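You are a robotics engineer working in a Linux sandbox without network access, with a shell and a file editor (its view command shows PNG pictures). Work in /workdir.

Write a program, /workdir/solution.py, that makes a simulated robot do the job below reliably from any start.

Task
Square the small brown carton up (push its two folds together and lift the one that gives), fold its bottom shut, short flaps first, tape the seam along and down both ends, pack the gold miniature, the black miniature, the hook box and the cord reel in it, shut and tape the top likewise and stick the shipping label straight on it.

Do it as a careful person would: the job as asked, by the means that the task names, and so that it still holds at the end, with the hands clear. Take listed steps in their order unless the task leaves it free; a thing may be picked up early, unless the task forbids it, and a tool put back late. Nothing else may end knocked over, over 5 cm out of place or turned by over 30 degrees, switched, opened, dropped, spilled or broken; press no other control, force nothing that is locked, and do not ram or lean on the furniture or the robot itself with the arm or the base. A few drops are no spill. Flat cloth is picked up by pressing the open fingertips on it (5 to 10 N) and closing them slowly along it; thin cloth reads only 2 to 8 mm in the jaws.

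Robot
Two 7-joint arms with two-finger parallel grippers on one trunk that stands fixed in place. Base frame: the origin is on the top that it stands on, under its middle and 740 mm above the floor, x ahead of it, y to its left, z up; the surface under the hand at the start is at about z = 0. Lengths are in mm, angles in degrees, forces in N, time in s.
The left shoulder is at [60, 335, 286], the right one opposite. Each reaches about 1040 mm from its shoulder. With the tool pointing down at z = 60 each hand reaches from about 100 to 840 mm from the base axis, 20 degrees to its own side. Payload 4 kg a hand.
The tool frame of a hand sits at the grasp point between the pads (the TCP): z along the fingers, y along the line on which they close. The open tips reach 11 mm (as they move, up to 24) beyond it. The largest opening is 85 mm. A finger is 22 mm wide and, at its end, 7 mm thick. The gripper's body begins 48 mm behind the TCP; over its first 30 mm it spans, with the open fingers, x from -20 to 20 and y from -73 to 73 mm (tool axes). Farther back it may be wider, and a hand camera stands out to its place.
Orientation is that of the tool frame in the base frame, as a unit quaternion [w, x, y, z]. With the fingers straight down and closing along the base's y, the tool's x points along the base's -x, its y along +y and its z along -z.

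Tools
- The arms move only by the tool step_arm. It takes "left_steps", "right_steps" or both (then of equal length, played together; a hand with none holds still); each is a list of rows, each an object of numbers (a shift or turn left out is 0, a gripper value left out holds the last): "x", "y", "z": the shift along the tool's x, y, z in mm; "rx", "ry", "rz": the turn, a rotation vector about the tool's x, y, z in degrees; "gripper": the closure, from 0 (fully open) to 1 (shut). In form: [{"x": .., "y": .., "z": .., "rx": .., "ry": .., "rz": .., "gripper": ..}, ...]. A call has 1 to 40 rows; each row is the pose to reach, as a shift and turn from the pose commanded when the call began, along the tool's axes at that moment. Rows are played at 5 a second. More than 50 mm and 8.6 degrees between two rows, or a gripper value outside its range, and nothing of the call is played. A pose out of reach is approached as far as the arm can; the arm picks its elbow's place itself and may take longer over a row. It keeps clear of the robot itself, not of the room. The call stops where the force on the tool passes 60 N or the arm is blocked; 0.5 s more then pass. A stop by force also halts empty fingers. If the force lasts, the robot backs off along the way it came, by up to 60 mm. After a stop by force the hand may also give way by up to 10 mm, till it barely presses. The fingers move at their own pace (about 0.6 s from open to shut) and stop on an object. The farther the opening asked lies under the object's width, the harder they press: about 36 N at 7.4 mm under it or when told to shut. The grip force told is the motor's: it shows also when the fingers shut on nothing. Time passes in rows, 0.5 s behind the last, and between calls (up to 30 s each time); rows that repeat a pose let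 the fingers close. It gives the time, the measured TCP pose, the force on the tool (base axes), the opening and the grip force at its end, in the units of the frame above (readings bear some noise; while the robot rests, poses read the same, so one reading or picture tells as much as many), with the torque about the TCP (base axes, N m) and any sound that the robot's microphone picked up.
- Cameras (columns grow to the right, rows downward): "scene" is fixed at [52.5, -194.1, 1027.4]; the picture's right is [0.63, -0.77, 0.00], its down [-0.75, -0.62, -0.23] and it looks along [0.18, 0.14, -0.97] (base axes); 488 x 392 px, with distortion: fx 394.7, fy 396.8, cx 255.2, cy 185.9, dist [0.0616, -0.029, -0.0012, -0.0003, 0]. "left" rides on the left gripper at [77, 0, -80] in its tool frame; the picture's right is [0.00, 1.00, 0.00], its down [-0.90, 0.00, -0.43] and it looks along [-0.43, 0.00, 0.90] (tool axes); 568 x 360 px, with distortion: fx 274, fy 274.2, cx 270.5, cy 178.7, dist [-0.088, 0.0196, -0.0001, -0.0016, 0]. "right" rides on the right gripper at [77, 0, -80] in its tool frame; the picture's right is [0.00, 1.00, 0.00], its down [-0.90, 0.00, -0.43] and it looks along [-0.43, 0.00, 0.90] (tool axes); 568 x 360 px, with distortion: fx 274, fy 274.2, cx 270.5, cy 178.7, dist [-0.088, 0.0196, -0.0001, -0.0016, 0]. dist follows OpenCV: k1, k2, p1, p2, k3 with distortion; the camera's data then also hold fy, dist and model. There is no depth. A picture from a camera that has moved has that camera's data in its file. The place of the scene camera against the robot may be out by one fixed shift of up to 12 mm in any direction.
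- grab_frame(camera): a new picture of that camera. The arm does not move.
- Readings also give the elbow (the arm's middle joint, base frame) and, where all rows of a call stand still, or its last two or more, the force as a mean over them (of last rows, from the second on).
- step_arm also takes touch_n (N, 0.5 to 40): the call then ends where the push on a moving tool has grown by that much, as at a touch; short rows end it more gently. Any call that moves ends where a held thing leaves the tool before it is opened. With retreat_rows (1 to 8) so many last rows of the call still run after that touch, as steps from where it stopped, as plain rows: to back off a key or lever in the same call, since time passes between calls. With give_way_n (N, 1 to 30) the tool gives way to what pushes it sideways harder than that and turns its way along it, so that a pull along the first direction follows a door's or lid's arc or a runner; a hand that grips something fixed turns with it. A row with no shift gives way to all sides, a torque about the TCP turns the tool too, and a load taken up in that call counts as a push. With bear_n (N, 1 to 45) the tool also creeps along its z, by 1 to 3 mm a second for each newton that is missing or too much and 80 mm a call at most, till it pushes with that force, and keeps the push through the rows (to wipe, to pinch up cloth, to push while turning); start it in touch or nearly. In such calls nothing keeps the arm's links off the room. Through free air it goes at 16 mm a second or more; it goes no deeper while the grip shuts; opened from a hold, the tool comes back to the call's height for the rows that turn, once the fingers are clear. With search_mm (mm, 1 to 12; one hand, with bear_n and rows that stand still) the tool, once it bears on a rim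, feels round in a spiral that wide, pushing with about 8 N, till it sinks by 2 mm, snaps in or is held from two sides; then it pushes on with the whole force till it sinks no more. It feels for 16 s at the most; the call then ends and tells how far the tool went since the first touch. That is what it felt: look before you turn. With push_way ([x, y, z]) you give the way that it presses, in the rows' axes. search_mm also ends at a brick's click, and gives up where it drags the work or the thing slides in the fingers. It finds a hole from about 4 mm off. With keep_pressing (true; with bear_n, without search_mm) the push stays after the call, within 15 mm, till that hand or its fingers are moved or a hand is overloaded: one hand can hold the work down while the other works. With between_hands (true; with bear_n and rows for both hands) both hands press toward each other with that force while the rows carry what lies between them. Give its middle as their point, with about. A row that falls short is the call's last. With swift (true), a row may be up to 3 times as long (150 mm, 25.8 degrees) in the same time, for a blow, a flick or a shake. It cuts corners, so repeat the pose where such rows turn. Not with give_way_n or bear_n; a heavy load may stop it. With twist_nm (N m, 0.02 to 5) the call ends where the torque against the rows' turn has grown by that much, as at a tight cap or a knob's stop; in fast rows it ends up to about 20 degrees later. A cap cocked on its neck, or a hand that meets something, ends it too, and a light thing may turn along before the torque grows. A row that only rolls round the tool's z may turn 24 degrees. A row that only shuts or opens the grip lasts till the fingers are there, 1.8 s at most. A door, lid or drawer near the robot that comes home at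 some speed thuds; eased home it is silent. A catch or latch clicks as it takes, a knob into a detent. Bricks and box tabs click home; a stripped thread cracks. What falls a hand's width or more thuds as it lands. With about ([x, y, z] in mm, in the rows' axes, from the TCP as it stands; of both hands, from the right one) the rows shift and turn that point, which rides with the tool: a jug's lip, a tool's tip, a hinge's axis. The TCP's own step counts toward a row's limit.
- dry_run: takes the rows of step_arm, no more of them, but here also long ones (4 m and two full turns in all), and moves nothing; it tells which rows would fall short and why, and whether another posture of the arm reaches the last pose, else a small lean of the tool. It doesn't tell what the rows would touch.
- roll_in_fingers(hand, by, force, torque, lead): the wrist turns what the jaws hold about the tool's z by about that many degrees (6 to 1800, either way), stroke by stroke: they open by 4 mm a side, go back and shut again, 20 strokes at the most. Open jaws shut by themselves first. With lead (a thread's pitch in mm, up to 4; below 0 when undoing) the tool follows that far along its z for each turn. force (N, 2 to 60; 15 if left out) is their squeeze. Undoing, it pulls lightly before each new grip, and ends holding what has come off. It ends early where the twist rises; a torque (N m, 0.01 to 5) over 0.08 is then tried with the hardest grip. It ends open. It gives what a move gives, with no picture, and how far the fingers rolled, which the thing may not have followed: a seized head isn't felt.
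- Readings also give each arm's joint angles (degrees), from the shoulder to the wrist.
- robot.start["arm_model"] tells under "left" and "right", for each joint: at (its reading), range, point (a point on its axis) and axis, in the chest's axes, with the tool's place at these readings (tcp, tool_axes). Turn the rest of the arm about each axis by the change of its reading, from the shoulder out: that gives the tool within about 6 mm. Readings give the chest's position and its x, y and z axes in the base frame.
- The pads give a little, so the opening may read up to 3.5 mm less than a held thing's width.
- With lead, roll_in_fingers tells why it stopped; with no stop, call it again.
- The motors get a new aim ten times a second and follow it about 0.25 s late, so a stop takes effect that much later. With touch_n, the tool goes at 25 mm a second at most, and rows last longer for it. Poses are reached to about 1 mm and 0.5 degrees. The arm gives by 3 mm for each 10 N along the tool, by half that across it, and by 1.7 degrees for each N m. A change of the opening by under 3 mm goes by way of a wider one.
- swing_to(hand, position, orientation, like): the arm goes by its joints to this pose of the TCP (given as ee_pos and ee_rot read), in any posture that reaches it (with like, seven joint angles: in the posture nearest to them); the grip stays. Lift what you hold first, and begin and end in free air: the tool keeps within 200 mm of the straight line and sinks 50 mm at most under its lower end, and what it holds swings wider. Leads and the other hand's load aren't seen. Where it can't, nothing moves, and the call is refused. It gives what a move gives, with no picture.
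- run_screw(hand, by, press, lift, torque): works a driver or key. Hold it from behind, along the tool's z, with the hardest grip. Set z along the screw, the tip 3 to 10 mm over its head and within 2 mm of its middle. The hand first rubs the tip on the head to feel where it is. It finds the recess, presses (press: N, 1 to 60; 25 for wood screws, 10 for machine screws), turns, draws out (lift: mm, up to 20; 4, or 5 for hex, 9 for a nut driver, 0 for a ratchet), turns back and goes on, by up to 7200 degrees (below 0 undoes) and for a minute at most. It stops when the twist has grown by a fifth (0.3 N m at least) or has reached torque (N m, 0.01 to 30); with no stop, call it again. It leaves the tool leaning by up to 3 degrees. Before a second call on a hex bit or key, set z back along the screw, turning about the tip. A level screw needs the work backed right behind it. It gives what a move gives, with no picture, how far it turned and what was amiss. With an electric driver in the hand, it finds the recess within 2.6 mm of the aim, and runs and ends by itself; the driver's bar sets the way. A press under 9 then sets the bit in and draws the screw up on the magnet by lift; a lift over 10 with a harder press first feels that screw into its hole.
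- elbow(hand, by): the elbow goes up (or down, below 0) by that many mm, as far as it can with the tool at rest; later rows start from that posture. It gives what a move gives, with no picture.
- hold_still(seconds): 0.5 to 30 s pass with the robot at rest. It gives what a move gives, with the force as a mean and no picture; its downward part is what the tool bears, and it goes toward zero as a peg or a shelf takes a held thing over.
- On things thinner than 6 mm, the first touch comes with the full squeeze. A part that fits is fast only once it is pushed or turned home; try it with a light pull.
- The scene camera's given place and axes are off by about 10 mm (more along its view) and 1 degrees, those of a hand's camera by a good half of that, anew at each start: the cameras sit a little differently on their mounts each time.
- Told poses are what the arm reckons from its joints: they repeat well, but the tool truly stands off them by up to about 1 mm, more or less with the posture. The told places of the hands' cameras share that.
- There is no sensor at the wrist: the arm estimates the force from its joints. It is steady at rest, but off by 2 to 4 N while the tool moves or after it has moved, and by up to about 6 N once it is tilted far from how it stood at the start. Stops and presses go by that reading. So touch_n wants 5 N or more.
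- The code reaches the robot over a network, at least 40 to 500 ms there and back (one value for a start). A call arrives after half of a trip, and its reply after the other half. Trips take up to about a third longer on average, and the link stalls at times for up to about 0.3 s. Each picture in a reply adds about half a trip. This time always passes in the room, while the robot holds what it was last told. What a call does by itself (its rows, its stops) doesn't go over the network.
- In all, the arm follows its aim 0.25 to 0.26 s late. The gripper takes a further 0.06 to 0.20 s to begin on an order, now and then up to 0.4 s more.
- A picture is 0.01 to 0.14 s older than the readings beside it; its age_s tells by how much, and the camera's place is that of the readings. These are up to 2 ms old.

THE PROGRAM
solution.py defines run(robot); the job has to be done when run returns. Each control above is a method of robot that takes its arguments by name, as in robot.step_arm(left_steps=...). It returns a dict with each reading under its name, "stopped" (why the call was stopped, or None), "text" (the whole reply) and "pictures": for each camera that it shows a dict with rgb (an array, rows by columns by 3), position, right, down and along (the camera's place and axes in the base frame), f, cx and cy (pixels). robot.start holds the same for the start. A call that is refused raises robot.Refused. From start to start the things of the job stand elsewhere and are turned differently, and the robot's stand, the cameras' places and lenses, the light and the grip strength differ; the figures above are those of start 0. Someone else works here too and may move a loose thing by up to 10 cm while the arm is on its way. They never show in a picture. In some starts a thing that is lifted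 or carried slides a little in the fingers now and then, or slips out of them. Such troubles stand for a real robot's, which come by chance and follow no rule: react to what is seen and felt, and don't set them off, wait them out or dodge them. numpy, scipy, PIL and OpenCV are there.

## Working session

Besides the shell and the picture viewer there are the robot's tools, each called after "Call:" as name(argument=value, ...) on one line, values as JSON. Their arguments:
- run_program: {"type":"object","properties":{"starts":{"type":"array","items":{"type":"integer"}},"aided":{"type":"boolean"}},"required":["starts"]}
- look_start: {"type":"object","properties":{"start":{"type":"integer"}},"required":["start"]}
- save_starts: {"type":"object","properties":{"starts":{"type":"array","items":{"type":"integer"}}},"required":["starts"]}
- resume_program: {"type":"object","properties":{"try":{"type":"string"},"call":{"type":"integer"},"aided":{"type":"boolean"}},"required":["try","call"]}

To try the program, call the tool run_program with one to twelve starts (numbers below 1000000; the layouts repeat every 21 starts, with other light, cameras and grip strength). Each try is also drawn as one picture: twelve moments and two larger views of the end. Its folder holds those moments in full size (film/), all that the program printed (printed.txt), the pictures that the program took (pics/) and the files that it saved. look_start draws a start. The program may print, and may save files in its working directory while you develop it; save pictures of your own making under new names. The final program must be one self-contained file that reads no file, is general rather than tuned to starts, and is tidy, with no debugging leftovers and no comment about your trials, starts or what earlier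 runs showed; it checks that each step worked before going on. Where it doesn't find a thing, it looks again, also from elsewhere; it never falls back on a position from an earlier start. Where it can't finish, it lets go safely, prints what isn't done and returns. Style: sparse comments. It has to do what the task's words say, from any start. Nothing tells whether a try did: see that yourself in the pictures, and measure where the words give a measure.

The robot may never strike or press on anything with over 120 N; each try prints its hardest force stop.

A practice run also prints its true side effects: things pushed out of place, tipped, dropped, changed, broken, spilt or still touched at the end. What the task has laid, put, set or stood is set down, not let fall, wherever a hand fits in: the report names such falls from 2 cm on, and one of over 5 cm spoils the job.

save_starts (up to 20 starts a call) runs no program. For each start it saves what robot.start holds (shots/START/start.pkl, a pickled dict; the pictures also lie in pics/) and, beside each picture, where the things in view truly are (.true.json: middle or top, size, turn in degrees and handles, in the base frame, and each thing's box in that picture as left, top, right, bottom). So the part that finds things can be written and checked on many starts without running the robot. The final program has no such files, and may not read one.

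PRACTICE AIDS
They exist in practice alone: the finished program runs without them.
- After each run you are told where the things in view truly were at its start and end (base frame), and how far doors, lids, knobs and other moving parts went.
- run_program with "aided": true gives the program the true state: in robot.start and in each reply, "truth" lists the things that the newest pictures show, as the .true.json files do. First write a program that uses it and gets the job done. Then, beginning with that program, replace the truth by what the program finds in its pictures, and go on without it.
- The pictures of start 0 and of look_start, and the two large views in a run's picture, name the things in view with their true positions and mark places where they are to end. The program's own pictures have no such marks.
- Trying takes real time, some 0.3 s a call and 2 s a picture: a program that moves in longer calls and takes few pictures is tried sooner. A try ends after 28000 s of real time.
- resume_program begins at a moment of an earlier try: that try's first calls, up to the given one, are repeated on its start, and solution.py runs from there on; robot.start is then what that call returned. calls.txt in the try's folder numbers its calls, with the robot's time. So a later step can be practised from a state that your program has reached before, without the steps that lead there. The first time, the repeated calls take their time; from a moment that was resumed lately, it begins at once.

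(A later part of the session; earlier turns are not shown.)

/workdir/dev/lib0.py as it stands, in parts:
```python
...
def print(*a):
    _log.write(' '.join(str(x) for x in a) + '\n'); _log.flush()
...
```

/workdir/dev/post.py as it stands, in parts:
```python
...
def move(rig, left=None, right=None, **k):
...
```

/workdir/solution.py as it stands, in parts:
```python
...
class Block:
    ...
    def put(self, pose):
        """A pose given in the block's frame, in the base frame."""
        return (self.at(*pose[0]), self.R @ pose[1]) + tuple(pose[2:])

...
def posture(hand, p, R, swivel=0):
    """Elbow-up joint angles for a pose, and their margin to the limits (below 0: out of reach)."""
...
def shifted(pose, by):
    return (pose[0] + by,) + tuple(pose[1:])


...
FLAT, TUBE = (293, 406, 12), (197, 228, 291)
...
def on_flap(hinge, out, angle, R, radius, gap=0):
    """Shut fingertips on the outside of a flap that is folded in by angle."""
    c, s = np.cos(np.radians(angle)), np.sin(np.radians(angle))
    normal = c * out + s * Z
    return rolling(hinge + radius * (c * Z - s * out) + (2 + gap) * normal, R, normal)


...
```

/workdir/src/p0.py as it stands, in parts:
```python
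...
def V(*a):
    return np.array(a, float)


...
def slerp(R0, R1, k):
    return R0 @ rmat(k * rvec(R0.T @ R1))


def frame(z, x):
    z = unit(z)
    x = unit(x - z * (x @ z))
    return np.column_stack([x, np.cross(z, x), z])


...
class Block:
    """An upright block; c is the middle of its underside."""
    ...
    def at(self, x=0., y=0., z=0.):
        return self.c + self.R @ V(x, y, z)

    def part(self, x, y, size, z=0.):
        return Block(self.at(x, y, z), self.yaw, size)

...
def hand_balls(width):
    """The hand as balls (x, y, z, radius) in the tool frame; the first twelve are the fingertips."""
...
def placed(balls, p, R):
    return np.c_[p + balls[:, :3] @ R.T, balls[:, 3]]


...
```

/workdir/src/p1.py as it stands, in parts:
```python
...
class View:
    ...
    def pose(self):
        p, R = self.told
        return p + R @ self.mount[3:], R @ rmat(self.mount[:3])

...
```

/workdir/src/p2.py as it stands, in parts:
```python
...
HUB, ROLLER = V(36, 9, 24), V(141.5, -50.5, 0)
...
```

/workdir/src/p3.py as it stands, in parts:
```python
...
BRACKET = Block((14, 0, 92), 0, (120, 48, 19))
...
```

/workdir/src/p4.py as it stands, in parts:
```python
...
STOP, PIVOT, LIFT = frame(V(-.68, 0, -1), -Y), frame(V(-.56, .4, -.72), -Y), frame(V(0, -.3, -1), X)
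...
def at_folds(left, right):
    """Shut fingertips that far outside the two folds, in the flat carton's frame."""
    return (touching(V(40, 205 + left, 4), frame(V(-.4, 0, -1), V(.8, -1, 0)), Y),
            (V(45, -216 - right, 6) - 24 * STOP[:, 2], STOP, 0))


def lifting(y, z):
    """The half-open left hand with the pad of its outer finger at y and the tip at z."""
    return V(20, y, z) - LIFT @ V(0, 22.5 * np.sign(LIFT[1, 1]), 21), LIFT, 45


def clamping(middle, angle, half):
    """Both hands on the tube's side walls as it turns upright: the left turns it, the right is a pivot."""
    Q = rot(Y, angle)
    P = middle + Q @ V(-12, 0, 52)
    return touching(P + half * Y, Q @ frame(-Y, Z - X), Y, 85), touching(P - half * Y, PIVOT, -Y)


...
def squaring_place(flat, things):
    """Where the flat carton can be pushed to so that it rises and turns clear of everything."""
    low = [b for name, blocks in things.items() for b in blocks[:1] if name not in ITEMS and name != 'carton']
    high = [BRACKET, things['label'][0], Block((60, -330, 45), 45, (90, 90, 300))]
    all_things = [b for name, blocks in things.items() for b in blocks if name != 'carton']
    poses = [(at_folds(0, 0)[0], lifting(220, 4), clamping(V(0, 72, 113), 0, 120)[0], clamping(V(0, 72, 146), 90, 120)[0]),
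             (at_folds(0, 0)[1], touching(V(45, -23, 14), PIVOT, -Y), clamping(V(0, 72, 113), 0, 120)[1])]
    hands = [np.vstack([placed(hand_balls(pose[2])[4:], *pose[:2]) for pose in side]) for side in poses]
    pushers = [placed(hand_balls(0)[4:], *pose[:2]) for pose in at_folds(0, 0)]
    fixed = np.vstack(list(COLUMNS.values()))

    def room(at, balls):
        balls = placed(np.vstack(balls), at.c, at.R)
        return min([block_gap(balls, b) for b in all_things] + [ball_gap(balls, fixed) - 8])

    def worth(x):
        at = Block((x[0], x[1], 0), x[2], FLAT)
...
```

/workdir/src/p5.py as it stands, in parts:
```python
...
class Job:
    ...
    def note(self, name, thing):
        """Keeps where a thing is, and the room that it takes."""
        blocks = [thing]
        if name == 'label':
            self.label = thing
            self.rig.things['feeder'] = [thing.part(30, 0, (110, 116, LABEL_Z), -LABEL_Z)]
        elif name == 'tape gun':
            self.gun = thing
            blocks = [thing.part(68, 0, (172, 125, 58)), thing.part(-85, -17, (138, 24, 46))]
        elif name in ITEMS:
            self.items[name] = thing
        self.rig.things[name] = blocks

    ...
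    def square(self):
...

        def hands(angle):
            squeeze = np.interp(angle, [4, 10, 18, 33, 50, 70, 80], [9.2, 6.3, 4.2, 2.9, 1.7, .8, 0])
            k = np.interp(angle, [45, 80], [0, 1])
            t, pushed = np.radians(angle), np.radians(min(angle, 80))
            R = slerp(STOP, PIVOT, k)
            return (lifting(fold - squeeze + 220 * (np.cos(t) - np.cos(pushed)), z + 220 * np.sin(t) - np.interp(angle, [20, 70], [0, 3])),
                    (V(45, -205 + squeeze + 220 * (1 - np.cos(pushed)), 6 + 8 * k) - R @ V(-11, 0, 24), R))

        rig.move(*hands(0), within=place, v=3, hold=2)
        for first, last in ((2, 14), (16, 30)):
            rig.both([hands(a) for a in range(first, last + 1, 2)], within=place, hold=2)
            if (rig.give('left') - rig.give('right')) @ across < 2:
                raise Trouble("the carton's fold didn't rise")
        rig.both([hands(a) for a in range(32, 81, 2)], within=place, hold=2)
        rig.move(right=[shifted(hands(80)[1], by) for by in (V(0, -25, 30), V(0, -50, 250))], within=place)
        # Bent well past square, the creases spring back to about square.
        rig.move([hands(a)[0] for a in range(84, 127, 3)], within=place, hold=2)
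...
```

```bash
        x = least_squares(lambda y: np.r_[((view.pixels(moved(rim, y)) - at) * normal).sum(1)[ok], .05 * y], x, loss='cauchy', f_scale=span / 4).x
    return x
'''
open('/workdir/src/p2.py','w').write(s)
s=open('/workdir/src/p1.py').read()
s=s.replace("            table=green,\n","            table=green,\n            solid=~green,\n")
open('/workdir/src/p1.py','w').write(s)
E
cat > dev/build.py <<'E'
"""build.py [final | dev [run_dir step]] [extra.py]"""
import sys, glob, base64, os
src = ''.join(open(f).read() for f in sorted(glob.glob('/workdir/src/p?.py')))
a = sys.argv[1:]
if a[0] != 'final':
    src += open('/workdir/dev/post.py').read()
    if len(a) > 2 and not a[1].endswith('.py'):
        d = glob.glob(f'/workdir/runs/{a[1]}*')[0]; f = glob.glob(f'{d}/state_{a[2]}_*.pkl')[0]
        print(os.path.basename(d), 'call', f.split('_')[-1][:-4])
        src += f"\nSTATE = {base64.b64encode(open(f, 'rb').read())!r}\nFIRST = {a[2]!r}\n"
    if a[-1].endswith('.py'): src += open(a[-1]).read()
open('/workdir/solution.py', 'w').write(src)
E
cat > dev/post.py <<'E'


# ================= development harness
import pickle, base64, traceback, sys, time as _time
np.set_printoptions(precision=1, suppress=True, linewidth=200)
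STATE = FIRST = None; LAST = None; SIM = globals().get('SIM', False)
_log = open('log.txt', 'w')
def log(*a):
    _log.write(' '.join(' '.join(str(x).split()).replace('[ ', '[').replace(' ]', ']') for x in a) + '\n'); _log.flush()
def _truth(r):
    out = []
    for t in r.get('truth', []):
        nm = t['name']
        if nm.startswith('small brown'):
            nm = nm[19:]
            if nm == 'inside': out.append(f"in{t['top']}/{t['yaw']}")
            elif nm == '' and 'yaw' in t: out.append(f"body{t['centre']}/{t['yaw']}/{t.get('tilt')}")
            elif nm == 'left wall': out.append(f"W={t['now']:.0f}")
            elif 'flap' in nm and abs(t['now']) > 2.5: out.append(f"{nm[0]}{nm.split()[1][0].upper()}={t['now']:.0f}")
        elif 'centre' in t and 'yaw' in t:
            k = (tuple(t['centre']), t['yaw'], t.get('tilt'))
            if _seen.get(nm) != k: out.append(f"{nm}{t['centre']}/{t['yaw']}/{t.get('tilt')}"); _seen[nm] = k
    s = ' '.join(sorted(out)).replace('.0', '').replace(', ', ',')
    if s and s != _seen.get(0): log('      T', s)
    _seen[0] = s
_seen = {}
class Spy:
    def __init__(s, r): s.r, s.start, s.Refused, s.n = r, r.start, r.Refused, 0
    def __getattr__(s, name):
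        def call(**k):
            s.n += 1
            try: r = getattr(s.r, name)(**k)
            except s.Refused as e: log(s.n, 'REFUSED', name, e); raise
            if name == 'grab_frame': log(s.n, 'picture', k['camera']); _truth(r)
            if r.get('sound'): log(s.n, 'SOUND', r['sound'])
            if r.get('stopped') and 'changed by' not in r['stopped']: log(s.n, 'STOP', r['stopped'][:110])
            return r
        return call
def _where():
    f = sys._getframe(2)
    while f and type(f.f_locals.get('self')).__name__ != 'Job': f = f.f_back
    return f'{f.f_code.co_name}:{f.f_lineno}' if f else ''
def _show(rig, h, tag):
    l = rig.last
    log(rig.robot.n, f"{l['time']:.0f}s", tag, h[0], np.round(rig.pose(h)[0]).astype(int), 'd', rig.give(h), 'F', np.round(l[h + '_force']).astype(int), 'w', round(rig.width(h), 1), *(['q', np.round(rig.joints(h)).astype(int)] if 'travel' in tag else []))
_move, _travel, _note = Rig.move, Rig.travel, Job.note
def move(rig, left=None, right=None, **k):
    w = _where()
    if SIM: rig.robot.r.tag = w
    try: r = _move(rig, left, right, **k)
    finally:
        for h, x in zip(HANDS, (left, right)):
            if x is not None: _show(rig, h, w + (' TOUCH' if rig.last['stopped'] else ''))
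        _truth(rig.last)
    return r
def travel(rig, h, *a):
    w = _where()
    if SIM: rig.robot.r.tag = w + '*'
    try: _travel(rig, h, *a)
    finally: _show(rig, h, w + ' travel')
def note(job, name, b): log('   note', name, b.c, round(b.yaw, 1), b.size); _note(job, name, b)
Rig.move, Rig.travel, Job.note = move, travel, note
def _tell(name, show=lambda r: r):
    f = globals()[name]
    def g(*a, **k):
        r = f(*a, **k); log('   =', name, *([r.c, round(r.yaw, 1), r.size, 'q', _Q[-1:]] if isinstance(r, Block) else [show(r)])); return r
    globals()[name] = g
_Q = []; _fit = fit
def fit(*a, **k):
    r = _fit(*a, **k); _Q.append(round(float(r[2]), 2)); return r
for _n in ('find_flat', 'find_label', 'find_gun', 'find_item', 'find_box', 'hub_in_hand'): _tell(_n)
_tell('tape_on_end', lambda r: r * 100); _tell('squaring_place', lambda r: (r[0].c, round(r[0].yaw, 1), round(r[1], 1)))
_tell('calibrate', len)
def _flat(x):
    if isinstance(x, Block): return ('Block', x.c, x.yaw, x.size)
    if isinstance(x, dict): return {k: _flat(v) for k, v in x.items()}
    return [_flat(v) for v in x] if isinstance(x, list) else x
def _unflat(x):
    if isinstance(x, tuple) and len(x) == 4 and isinstance(x[0], str) and x[0] == 'Block': return Block(*x[1:])
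    if isinstance(x, dict): return {k: _unflat(v) for k, v in x.items()}
    return [_unflat(v) for v in x] if isinstance(x, list) else x
def save(job, name):
    if not SIM:
        pickle.dump((_flat({k: v for k, v in vars(job).items() if k != 'rig'}), _flat({k: v for k, v in vars(job.rig).items() if k not in ('robot', 'random', 'last')}), {k: v for k, v in job.rig.last.items() if k not in ('pictures', 'truth')}, job.rig.robot.n), open(f'state_{name}_{job.rig.robot.n}.pkl', 'wb'))
def load(robot):
    spy = Spy(robot)
    if not STATE: return Job(spy)
    a, b, last, spy.n = pickle.loads(base64.b64decode(STATE))
    if 'left_ee_pos' not in robot.start: spy.start = last
    job = Job(spy); vars(job).update(_unflat(a)); vars(job.rig).update(_unflat(b)); return job
def _saving(name):
    f = getattr(Job, name)
    def g(job, *a): save(job, name + ''.join(str(x) for x in a if isinstance(x, int))); return f(job, *a)
    setattr(Job, name, g)
_saving('tape')
def run(robot):
    job = load(robot); _truth(robot.start)
    try:
        if 'custom' in globals(): return custom(job, job.rig)
        for k, (name, step) in list(enumerate(job.steps()))[int(FIRST or 0):LAST]:
            log('==', k, name); save(job, k); step()
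        log('== finished'); save(job, 'end')
    except Trouble as e: log('TROUBLE', e); print('TROUBLE', name, e); SIM or robot.grab_frame(camera='scene')
    except Exception: log(traceback.format_exc()); print(traceback.format_exc()[-600:])
E
cat > dev/sim2.py <<'E'
"""sim2.py starts... : solution.py (dev build) on the kinematic stand-in, with true places instead of pictures."""
import sys, os, time; sys.path.insert(0, '/workdir/dev')
from sim import *
from lay import carton
src = open('/workdir/solution.py').read(); os.chdir('/tmp')
GUNS = {0: (138, -496, 6), 10: (200, -533, 1), 14: (203, -459, 2), 3: (146, -528, -5), 7: (125, -512, 0), 5: (130, -481, 5)}
for i in map(int, sys.argv[1:]):
    g = {'SIM': True}; exec(src, g); f = Fake(i, len(sys.argv) == 2); L = f.L; B = g['Block']; V = g['V']; Rig, Job = g['Rig'], g['Job']
    if i in GUNS: L['red tape gun'].update(centre=[*GUNS[i][:2], 29], yaw=GUNS[i][2])
    elif L['label feeder']['centre'][:2] != [365, -346]: L['red tape gun'].update(centre=[150, -520, 29], yaw=0)
    blk = lambda n, z, size, dy=0: B((*L[n]['centre'][:2], z), g['wrap'](L[n]['yaw'] + dy), size)
    class Pic:
        def sort_colours(s, t): pass
    Rig.view = lambda *a: Pic(); Rig.look = lambda *a: Pic()
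    g['calibrate'] = g['table_colour'] = lambda *a: 0
    g['find_flat'] = lambda v, near, r: B((*carton(L)[0], 0), carton(L)[1] + 90, g['FLAT']) if r != 20 else None
    g['find_label'] = lambda *a: blk('shipping label', 75, g['LABEL'], 90); g['find_gun'] = lambda *a: blk('red tape gun', 0, (307, 125, 58))
    g['find_board'] = lambda *a: blk('order board', 0, g['BOARD']); g['find_item'] = lambda v, n, *a: blk(n, 11, g['ITEMS'][n][1])
    g['find_leaflet'] = lambda p: [blk('carton leaflet', 0, (0, 0, 0), 90).part(13 * n, 0, (192 - 26 * n, 440, 45), 45 * n) for n in range(6)]
    g['find_box'] = lambda v, guess, *a: guess; g['hub_in_hand'] = lambda *a: np.zeros(4); g['tape_on_end'] = lambda *a: np.ones(6)
    name = lambda k=2: sys._getframe(k).f_code.co_name
    give, move, grip, width = Rig.give, Rig.move, Rig.grip, Rig.width
    Rig.give = lambda s, h, *p: give(s, h, *p) if name() in ('move', '_show') else V(0, 9 if p else 3 * g['SIDE'][h], 0) + V(3, 0, 0) * (h == 'left')
    def mv(s, left=None, right=None, **k):
        if name() == 'square' and 'touch_n' in k:
            move(s, g['lifting'](*((218, 2) if k['touch_n'] == 6 else (205, 3))), within=k['within']); return False
        return move(s, left, right, **k)
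    Rig.move = mv
    Rig.grip = lambda s, h, w: (grip(s, h, 22 if w == 0 else w + 9 * (w + 9 in (24, 45, 52))), width(s, h))[1]
    Rig.width = lambda s, h: max(width(s, h), 2)
    check = f.check; fixed = {k: f.obs[k] for k in ('table', 'rwall', 'bwall', 'cabinet')}; job = []
    init = Job.__init__
    def init2(s, r): init(s, r); job.append(s)
    Job.__init__ = init2
    def chk(hands):
        rig = job[0].rig; f.obs = dict(fixed); f.carton = None
        f.obs['mast'] = lambda P: np.minimum(g['BRACKET'].distance(P), (np.linalg.norm(P[:, None] - g['MAST'][:, :3], axis=2) - g['MAST'][:, 3]).min(1))
        for n, bl in rig.things.items():
            if n == 'carton':
                if f.tag.endswith('*'): f.obs[n] = bl[0].distance
            elif not (n == 'tape gun' and 'gun' in f.tag or n in ('label', 'feeder') and 'label' in f.tag or n in g['ITEMS'] and 'pack' in f.tag or n == 'board' and 'pack' in f.tag):
                f.obs[n] = lambda P, bl=bl: np.min([b.distance(P) for b in bl], 0)
        f.load = {h: x for h, x in rig.load.items() if len(x)}; check(hands)
    f.check = chk; t = time.time(); g['run'](f)
    W = {}
    for (tg, k), v in f.worst.items():
        if v < 10 and not ('arms' in k and False): key = tg.split(':')[0] + '*' * tg.endswith('*'), k; W[key] = min(W.get(key, (99,)), (v, tg.split(':')[-1]))
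    print(i, f'{f.t:.0f}s cpu {time.time()-t:.0f}', *[l.strip()[16:] for l in open('log.txt') if '= squaring' in l], *[f'{t}{v[1]}:{k}={v[0]:.0f}' for (t, k), v in W.items()])
E
sed -i 's/^    f = sys._getframe(2)/    f = sys._getframe(2)/' dev/post.py
python3 dev/build.py dev && python3 dev/sim2.py 8 8 | cut -c1-1500 | head -5; tail -5 /tmp/log.txt
```

```text
TROUBLE stand it up the left arm found no way
8 156s cpu 4  (array([213.7, -103.5, 0.]), -22.1, np.float64(12.5)) drag1023:r.finger/tape gun=10 drag1024:r.knuckle/tape gun=-6 square1065:r.knuckle/label=1 square1065:r.body/label=3 stand1090:l.q7=-57
TROUBLE stand it up the left arm found no way
8 156s cpu 4  (array([213.7, -103.5, 0.]), -22.1, np.float64(12.5)) drag1023:r.finger/tape gun=10 drag1024:r.knuckle/tape gun=-6 square1065:r.knuckle/label=1 square1065:r.body/label=3 stand1090:l.q7=-57
47 156s stand:1090 l [348 88 348] d [-0. 0. 0.] F [0 0 0] w 85.0
47 156s stand:1090 r [235 -217 362] d [0. 0. -0.] F [0 0 0] w 2
note carton [240. -38.9 0.] 67.9 [197. 228. 291.]
47 156s stand:1098 travel l [348 88 348] d [-0. 0. 0.] F [0 0 0] w 85.0 q [0 37 8 114 -66 108 -249]
TROUBLE the left arm found no way
```

```bash
cd /workdir && python3 dev/sim2.py 8 | sed -n '/square:/,$p' | cut -c1-200 | tail -32
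```

```text
 103.2 square:1044  l[29,34,-2,128,-46,21,34]
 104.1 square:1045  l[28,36,-5,129,-48,19,37]
 105.0 square:1047  l[28,36,-4,129,-48,19,37]
 105.9 square:1048  l[30,36,-4,128,-48,19,35]
 107.8 square:1060  l[32,36,-4,128,-48,19,34] r[-14,43,-4,135,-7,36,-96] r.knuckle/label=12
 110.3 square:1062  l[37,27,4,126,-40,29,24] r[-13,43,-4,135,-7,36,-96] r.knuckle/label=11
 113.0 square:1062  l[41,19,10,123,-32,39,15] r[-11,43,-6,134,-9,36,-98] r.knuckle/label=5
 119.1 square:1065  l[44,8,13,113,-22,58,2] r[-24,53,-28,133,-31,27,-88] r.knuckle/feeder=12 r.knuckle/label=1 r.body/label=3 r.body/feeder=18 r.camera/label=20 r.bump/label=12 r.bump/feeder=16
 121.2 square:1066  r[-38,9,-29,122,-28,82,-100]
 125.3 square:1068  l[62,20,5,105,-21,47,-21]
 128.8 square:1069  l[48,9,10,111,-21,57,-5]
 130.1 stand:1077  r[-31,19,-32,140,-33,54,-95]
 132.6 stand:1079  l[46,5,12,104,-19,69,-5] r[-28,20,-34,138,-36,52,-98]
 138.7 stand:1080* swing l[6,30,13,108,-59,68,-108]
 141.4 stand:1080* swing l[-9,63,0,123,-59,87,-130]
 142.9 stand:1081  l[-6,63,-2,125,-63,84,-128] r[-28,20,-34,138,-36,52,-98]
 144.6 stand:1082  l[-6,63,-3,126,-64,84,-128] r[-27,21,-34,138,-37,51,-98]
 150.9 stand:1085  l[4,62,5,116,-70,95,-225] r[-28,25,-32,128,-30,57,-102] l.q7=-46
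 153.0 stand:1087  l[4,64,5,115,-70,94,-224] r[-28,27,-31,129,-29,55,-101] l.q7=-33
 154.7 stand:1089  l[2,64,6,114,-67,96,-225] r[-31,26,-30,130,-28,57,-99] l.q7=-33
 156.4 stand:1090  l[0,37,8,114,-66,108,-249] r[-42,2,-30,111,-29,100,-105] l.q7=-57
TROUBLE stand it up the left arm found no way
8 156s cpu 4  (array([213.7, -103.5, 0.]), -22.1, np.float64(12.5)) drag1023:r.finger/tape gun=10 drag1024:r.knuckle/tape gun=-6 square1065:r.knuckle/label=1 square1065:r.body/label=3 stand1090:l.q7=-
```

```bash
cd /workdir && python3 - <<'E'
s=open('src/p4.py').read()
s=s.replace("Q @ frame(-Y, Z - X)","Q @ frame(-Y, Z + X)")
s=s.replace('''def clamping(''','''def raising(angle, fold=205, z=3):
    """Both hands as the left fold is lifted by angle; past 80 degrees the right hand stays and the left goes over."""
    squeeze = np.interp(angle, [4, 10, 18, 33, 50, 70, 80], [9.2, 6.3, 4.2, 2.9, 1.7, .8, 0])
    k = np.interp(angle, [45, 80], [0, 1])
    t, pushed = np.radians(angle), np.radians(min(angle, 80))
    R = slerp(STOP, PIVOT, k)
    return (lifting(fold - squeeze + 220 * (np.cos(t) - np.cos(pushed)), z + 220 * np.sin(t) - np.interp(angle, [20, 70], [0, 3])),
            (V(45, -205 + squeeze + 220 * (1 - np.cos(pushed)), 6 + 8 * k) - R @ V(-11, 0, 24), R, 0))


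def clamping(''')
a=s.index("    low = [b for name"); b=s.index("    pushers = ")
s=s[:a]+'''    low = [b for name in ('feeder', 'tape gun', 'board', 'leaflet') for b in things[name] if b.c[2] < 20]
    high = [BRACKET, things['label'][0], Block((60, -330, 45), 45, (90, 90, 300))]
    all_things = [b for name, blocks in things.items() for b in blocks if name != 'carton']
    pairs = [at_folds(10, 0), clamping(V(0, 72, 113), 0, 125), clamping(V(0, 72, 146), 90, 115)] + [raising(a) for a in (0, 35, 50, 60, 70, 80)]
    hands = [placed(hand_balls(pose[2])[8:], *pose[:2]) for pair in pairs for pose in pair]
'''+s[b:]
s=s.replace('''    pushers = [placed(hand_balls(0)[4:], *pose[:2]) for pose in at_folds(0, 0)]''','''    pushers = [placed(hand_balls(0)[8:], *pose[:2]) for pose in at_folds(0, 0)]''')
open('src/p4.py','w').write(s)
s=open('src/p5.py').read()
a=s.index("        def hands(angle):\n            squeeze"); b=s.index("        rig.move(*hands(0), within=place")
s=s[:a]+'''        def hands(angle):
            return raising(angle, fold, z)

'''+s[b:]
s=s.replace('''            blocks = [thing.part(68, 0, (172, 125, 58)), thing.part(-85, -17, (138, 24, 46))]''','''            blocks = [Block(thing.at(*HUB[:2]), yaw, (106, 44, 58)) for yaw in range(0, 180, 45)]
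            blocks += [thing.part(112, -25, (84, 76, 56)), thing.part(-85, -17, (138, 24, 46))]''')
open('src/p5.py','w').write(s)
E
python3 dev/build.py dev && python3 dev/sim2.py 8 8 | cut -c1-2500 | head -2; tail -4 /tmp/log.txt
```

```text
TROUBLE shut and tape the bottom a place is out of reach of the right hand
8 234s cpu 6  (array([203.3, -117. , 0.]), -29.9, np.float64(12.0)) drag1034:r.knuckle/tape gun=8
73 232s fold_short_flaps:1142 l [227 -90 200] d [-0. 0. 0.] F [0 0 0] w 85.0
74 234s fold_short_flaps:1143 r [303 -236 371] d [-0. 0. -0.] F [0 0 0] w 2
74 234s fold_long_flaps:1160 travel r [303 -236 371] d [-0. 0. -0.] F [0 0 0] w 2 q [-16 0 -3 104 -28 94 -78]
TROUBLE a place is out of reach of the right hand
```

```bash
cd /workdir && cat > /tmp/t.py <<'E'
exec(open('/workdir/solution.py').read())
for y0 in (-100,-45):
  for top in (199,105):
    for lean in (.78,.6):
      for z in (70,0):
        b=Block((243,y0,0),0,TUBE); P=b.put(shifted(on_flap(V(95,-78,top),X,0,frame(V(-lean,0,-1),-Y),58,25),z*Z))
        print(y0,top,lean,z,*[(s,np.round(posture('right',*P[:2],s)[0]).astype(int).tolist()[3:6]) for s in (-30,0,30)])
E
cd /tmp && python3 t.py; grep -A2 longs /workdir/runs/023_start8/log.txt | cut -c1-150
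```

```text
-100 199 0.78 70 (-30, [65, -2, 116]) (0, [66, -11, 118]) (30, [67, -20, 121])
-100 199 0.78 0 (-30, [74, 0, 105]) (0, [75, -10, 107]) (30, [76, -20, 110])
-100 199 0.6 70 (-30, [69, 0, 111]) (0, [70, -9, 112]) (30, [71, -18, 114])
-100 199 0.6 0 (-30, [79, 1, 99]) (0, [80, -9, 100]) (30, [80, -18, 103])
-100 105 0.78 70 (-30, [76, 1, 102]) (0, [77, -10, 103]) (30, [78, -20, 107])
-100 105 0.78 0 (-30, [82, 4, 92]) (0, [83, -10, 93]) (30, [84, -22, 97])
-100 105 0.6 70 (-30, [81, 2, 96]) (0, [82, -9, 97]) (30, [83, -19, 100])
-100 105 0.6 0 (-30, [87, 5, 85]) (0, [88, -9, 86]) (30, [89, -21, 90])
-45 199 0.78 70 (-30, [61, -4, 116]) (0, [61, -15, 118]) (30, [62, -25, 122])
-45 199 0.78 0 (-30, [70, -2, 106]) (0, [70, -14, 108]) (30, [71, -24, 112])
-45 199 0.6 70 (-30, [65, -2, 111]) (0, [66, -13, 112]) (30, [66, -22, 116])
-45 199 0.6 0 (-30, [74, 0, 100]) (0, [75, -12, 101]) (30, [76, -22, 105])
-45 105 0.78 70 (-30, [72, -1, 102]) (0, [73, -14, 104]) (30, [74, -25, 109])
-45 105 0.78 0 (-30, [78, 1, 93]) (0, [78, -13, 94]) (30, [79, -26, 100])
-45 105 0.6 70 (-30, [77, 0, 96]) (0, [78, -12, 97]) (30, [79, -23, 101])
-45 105 0.6 0 (-30, [83, 3, 86]) (0, [84, -12, 87]) (30, [85, -25, 92])
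== longs
 139.6 swing r p [ 385.3 -177.7  347.5] d [0. 0. 0.] F [-1.8  0.6  0.2] w 0.0 q [ 16  33   0  66 -11 118 -18]  
 141.0 move r p [ 375.7 -177.5  276.5] d [ 0.3  0.5 -0.6] F [-1.3 -0.6 -0.4] w 0.0 q [ 16  34  -1  77 -10 105 -16]  
```

```bash
cd /workdir; ls; ls dev src; wc -l src/*.py dev/*.py; cat src/p0.py
```

```text
a.png
b.png
c.png
dev
m0.png
m1.png
pics
runs
shots
solution.py
src
start0
dev:
build.py
cam.py
data.py
j1.py
k0.py
k1.py
last.sh
lastpic.sh
lay.py
lib0.py
log.sh
map2.py
mk.sh
mont.py
post.py
sim.py
sim2.py
t_cal.py
t_col.py
t_find.py
t_free.py
t_lay.py
t_leaf.py
t_mast.py
t_tri.py

src:
p0.py
p1.py
p2.py
p3.py
p4.py
p5.py
   207 src/p0.py
   233 src/p1.py
   116 src/p2.py
   221 src/p3.py
   127 src/p4.py
   533 src/p5.py
    12 dev/build.py
    11 dev/cam.py
    33 dev/data.py
   267 dev/j1.py
     2 dev/k0.py
    17 dev/k1.py
    25 dev/lay.py
   185 dev/lib0.py
    17 dev/map2.py
    18 dev/mont.py
   104 dev/post.py
   127 dev/sim.py
    48 dev/sim2.py
     9 dev/t_cal.py
    21 dev/t_col.py
    20 dev/t_find.py
    30 dev/t_free.py
     8 dev/t_lay.py
     8 dev/t_leaf.py
    14 dev/t_mast.py
    19 dev/t_tri.py
  2432 total
"""Makes up the small brown carton, packs it, tapes it and labels it. Lengths in mm, angles in degrees."""
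from heapq import heappop, heappush
from itertools import combinations, product

import cv2
import numpy as np
from scipy.optimize import least_squares
from scipy.spatial.transform import Rotation

X, Y, Z = np.eye(3)
HANDS = ('left', 'right')


class Trouble(Exception):
    pass


class Slipped(Trouble):
    pass


# ---------------------------------------------------------------- geometry

def V(*a):
    return np.array(a, float)


def unit(v):
    return v / np.linalg.norm(v, axis=-1, keepdims=True)


def rot(axis, deg):
    x, y, z = unit(axis)
    K = np.array([[0, -z, y], [z, 0, -x], [-y, x, 0]])
    return np.eye(3) + np.sin(np.radians(deg)) * K + (1 - np.cos(np.radians(deg))) * K @ K


def rvec(R):
    return np.degrees(Rotation.from_matrix(R).as_rotvec())


def rmat(v):
    return Rotation.from_rotvec(np.radians(v)).as_matrix()


def slerp(R0, R1, k):
    return R0 @ rmat(k * rvec(R0.T @ R1))


def frame(z, x):
    z = unit(z)
    x = unit(x - z * (x @ z))
    return np.column_stack([x, np.cross(z, x), z])


def heading(v):
    return np.degrees(np.arctan2(v[1], v[0]))


def wrap(deg, period=360):
    return (deg + period / 2) % period - period / 2


def ground(p, z=0.):
    return V(p[0], p[1], z)


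class Block:
    """An upright block; c is the middle of its underside."""

    def __init__(self, c, yaw, size):
        self.c, self.yaw, self.size = V(*c), float(yaw), V(*size)
        self.R = rot(Z, yaw)

    def at(self, x=0., y=0., z=0.):
        return self.c + self.R @ V(x, y, z)

    def part(self, x, y, size, z=0.):
        return Block(self.at(x, y, z), self.yaw, size)

    def put(self, pose):
        """A pose given in the block's frame, in the base frame."""
        return (self.at(*pose[0]), self.R @ pose[1]) + tuple(pose[2:])

    def corners(self):
        return self.c + np.array(list(product((-.5, .5), (-.5, .5), (0, 1)))) * self.size @ self.R.T

    def distance(self, P):
        d = np.abs((P - self.at(z=self.size[2] / 2)) @ self.R) - self.size / 2
        return np.linalg.norm(np.maximum(d, 0), axis=-1) + np.minimum(d.max(-1), 0)

    def gap(self, other):
        axes = np.hstack([self.R, other.R])
        a, b = self.corners() @ axes, other.corners() @ axes
        return np.maximum(a.min(0) - b.max(0), b.min(0) - a.max(0)).max()

    def off(self, other, period=360):
        """How far the corners are from those of the same block elsewhere."""
        turn = np.radians(abs(wrap(self.yaw - other.yaw, period)))
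        return np.linalg.norm(self.c - other.c) + turn * self.size[:2].max() / 2


def rod_distance(P, a, b):
    t = np.clip((P - a) @ (b - a) / ((b - a) @ (b - a)), 0, 1)
    return np.linalg.norm(P - a - t[..., None] * (b - a), axis=-1)


# ---------------------------------------------------------------- the arms

JOINTS = np.array([[60, 330, 157.6], [60, 335.4, 285.9], [60, 341.8, 496.3], [60, 335.4, 706.6],
                   [60, 329, 915], [60, 328.8, 1021], [60, 328.7, 1188.4], [60, 328.7, 1330.5]])
AXES = np.array([-Z, Y, Z, Y, Z, Y, Z])
LOW, HIGH = V(-175, -126, -175, 2, -175, -117, -175), V(175, 126, 175, 145, 175, 117, 175)
SIDE = {'left': 1, 'right': -1}
CAMERA = V(77, 0, -80)


def forward(hand, q):
    """Tool position and axes, joint positions and joint axes."""
    mirror = V(1, SIDE[hand], 1)
    P, A = JOINTS * mirror, AXES * mirror * SIDE[hand]
    R, p, points, axes = np.eye(3), P[0], [], []
    for j in range(7):
        points.append(p)
        axes.append(R @ A[j])
        R = R @ rot(A[j], q[j])
        p = p + R @ (P[j + 1] - P[j])
    return p, R * V(-1, -1, 1), np.array(points), np.array(axes)


def inverse(hand, p, R, q):
    """Joint angles near q, with its third joint kept, and the error left."""
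    q = V(*q)
    for _ in range(50):
        p1, R1, points, axes = forward(hand, q)
        e = np.r_[(p - p1) / 300, np.radians(rvec(R @ R1.T))]
        if np.abs(e).max() < 3e-4:
            break
        J = np.vstack([np.cross(axes, p1 - points).T / 300, axes.T])
        J[:, 2] = 0
        dq = J.T @ np.linalg.solve(J @ J.T + 3e-4 * np.eye(6), e)
        q += np.degrees(dq * min(1, .5 / (np.abs(dq).max() + 1e-9)))
        q[[0, 4, 6]] = wrap(q[[0, 4, 6]])
    return q, np.abs(e).max()


def posture(hand, p, R, swivel=0):
    """Elbow-up joint angles for a pose, and their margin to the limits (below 0: out of reach)."""
    wrist = p - 309.5 * R[:, 2] - JOINTS[1] * V(1, SIDE[hand], 1)
    for q5, q7 in ((0, 90), (0, -90), (70, 0), (-70, 0)):
        q, error = inverse(hand, p, R, [-SIDE[hand] * heading(wrist), 20, swivel, 110, q5, 50, q7])
        if abs(q[4]) > 90:
            q[4:] = wrap(q[4] + 180), -q[5], wrap(q[6] + 180)
        if error < 1e-3:
            return q, np.minimum(q - LOW, HIGH - q).min()
    return q, -90.


def reach(width):
    """How far the fingertips stand out beyond the TCP."""
    return np.interp(width, [0, 20, 45, 65, 85], [24, 23.7, 21.5, 17.5, 11])


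def hand_balls(width):
    """The hand as balls (x, y, z, radius) in the tool frame; the first twelve are the fingertips."""
    r, k = reach(width), 43 + .12 * width
    balls = [(x, s * (width / 2 + 4), r - d, 5.5) for d in (5, 18, 32) for s in (-1, 1) for x in (-6, 6)]
    balls += [(0, s * (width / 2 + 12), r - 48, 14) for s in (-1, 1)]
    balls += [(0, y * k, -65, 20) for y in (-1, -.5, 0, .5, 1)]
    balls += [(80, 0, -88, 19), (55, 0, -105, 16), (42, 20, -152, 25), (42, -20, -152, 25)]
    return np.array(balls + [(0, 0, z, 42) for z in (-105, -140, -180, -225, -270)] + [(0, 0, -309, 50)])


def placed(balls, p, R):
    return np.c_[p + balls[:, :3] @ R.T, balls[:, 3]]


def arm_balls(hand, q, width):
    """Hand, then six balls of the forearm, then the elbow and seven of the upper arm."""
    p, R, J, _ = forward(hand, q)
    links = [np.r_[J[5] + (J[3] - J[5]) * t, 44] for t in np.linspace(.15, .85, 6)] + [np.r_[J[3], 58]]
    links += [np.r_[J[3] + (J[1] - J[3]) * t, 46] for t in np.linspace(.12, .88, 7)]
    return np.vstack([placed(hand_balls(width), p, R), links])


def touching(point, R, out, width=0.):
    """Pose and opening at which the foremost edge of the fingertips meets a surface (normal: out) at point."""
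    k = np.clip(R.T @ out / .06, -1, 1)
    return point - R @ V(-11 * k[0], -(7 + width / 2) * k[1], reach(width)), R, width


def rolling(point, R, out, width=0.):
    """Like touching, but the fingertips roll over the surface as it turns, and don't slide."""
    k = np.clip(R.T @ out / .06, -1, 1)
    edge = R @ V(-11 * k[0], -(7 + width / 2) * k[1], 0)
    along = edge - out * (edge @ out)
    return touching(point + along * np.linalg.norm(edge) / max(np.linalg.norm(along), 1e-6), R, out, width)


def shifted(pose, by):
    return (pose[0] + by,) + tuple(pose[1:])


def looking(eye, target, up):
    """The pose whose camera sits at eye and looks at target, with the picture's top toward up."""
    R = frame(target - eye, up) @ rot(Y, 25.46)
    return eye - R @ CAMERA, R
```

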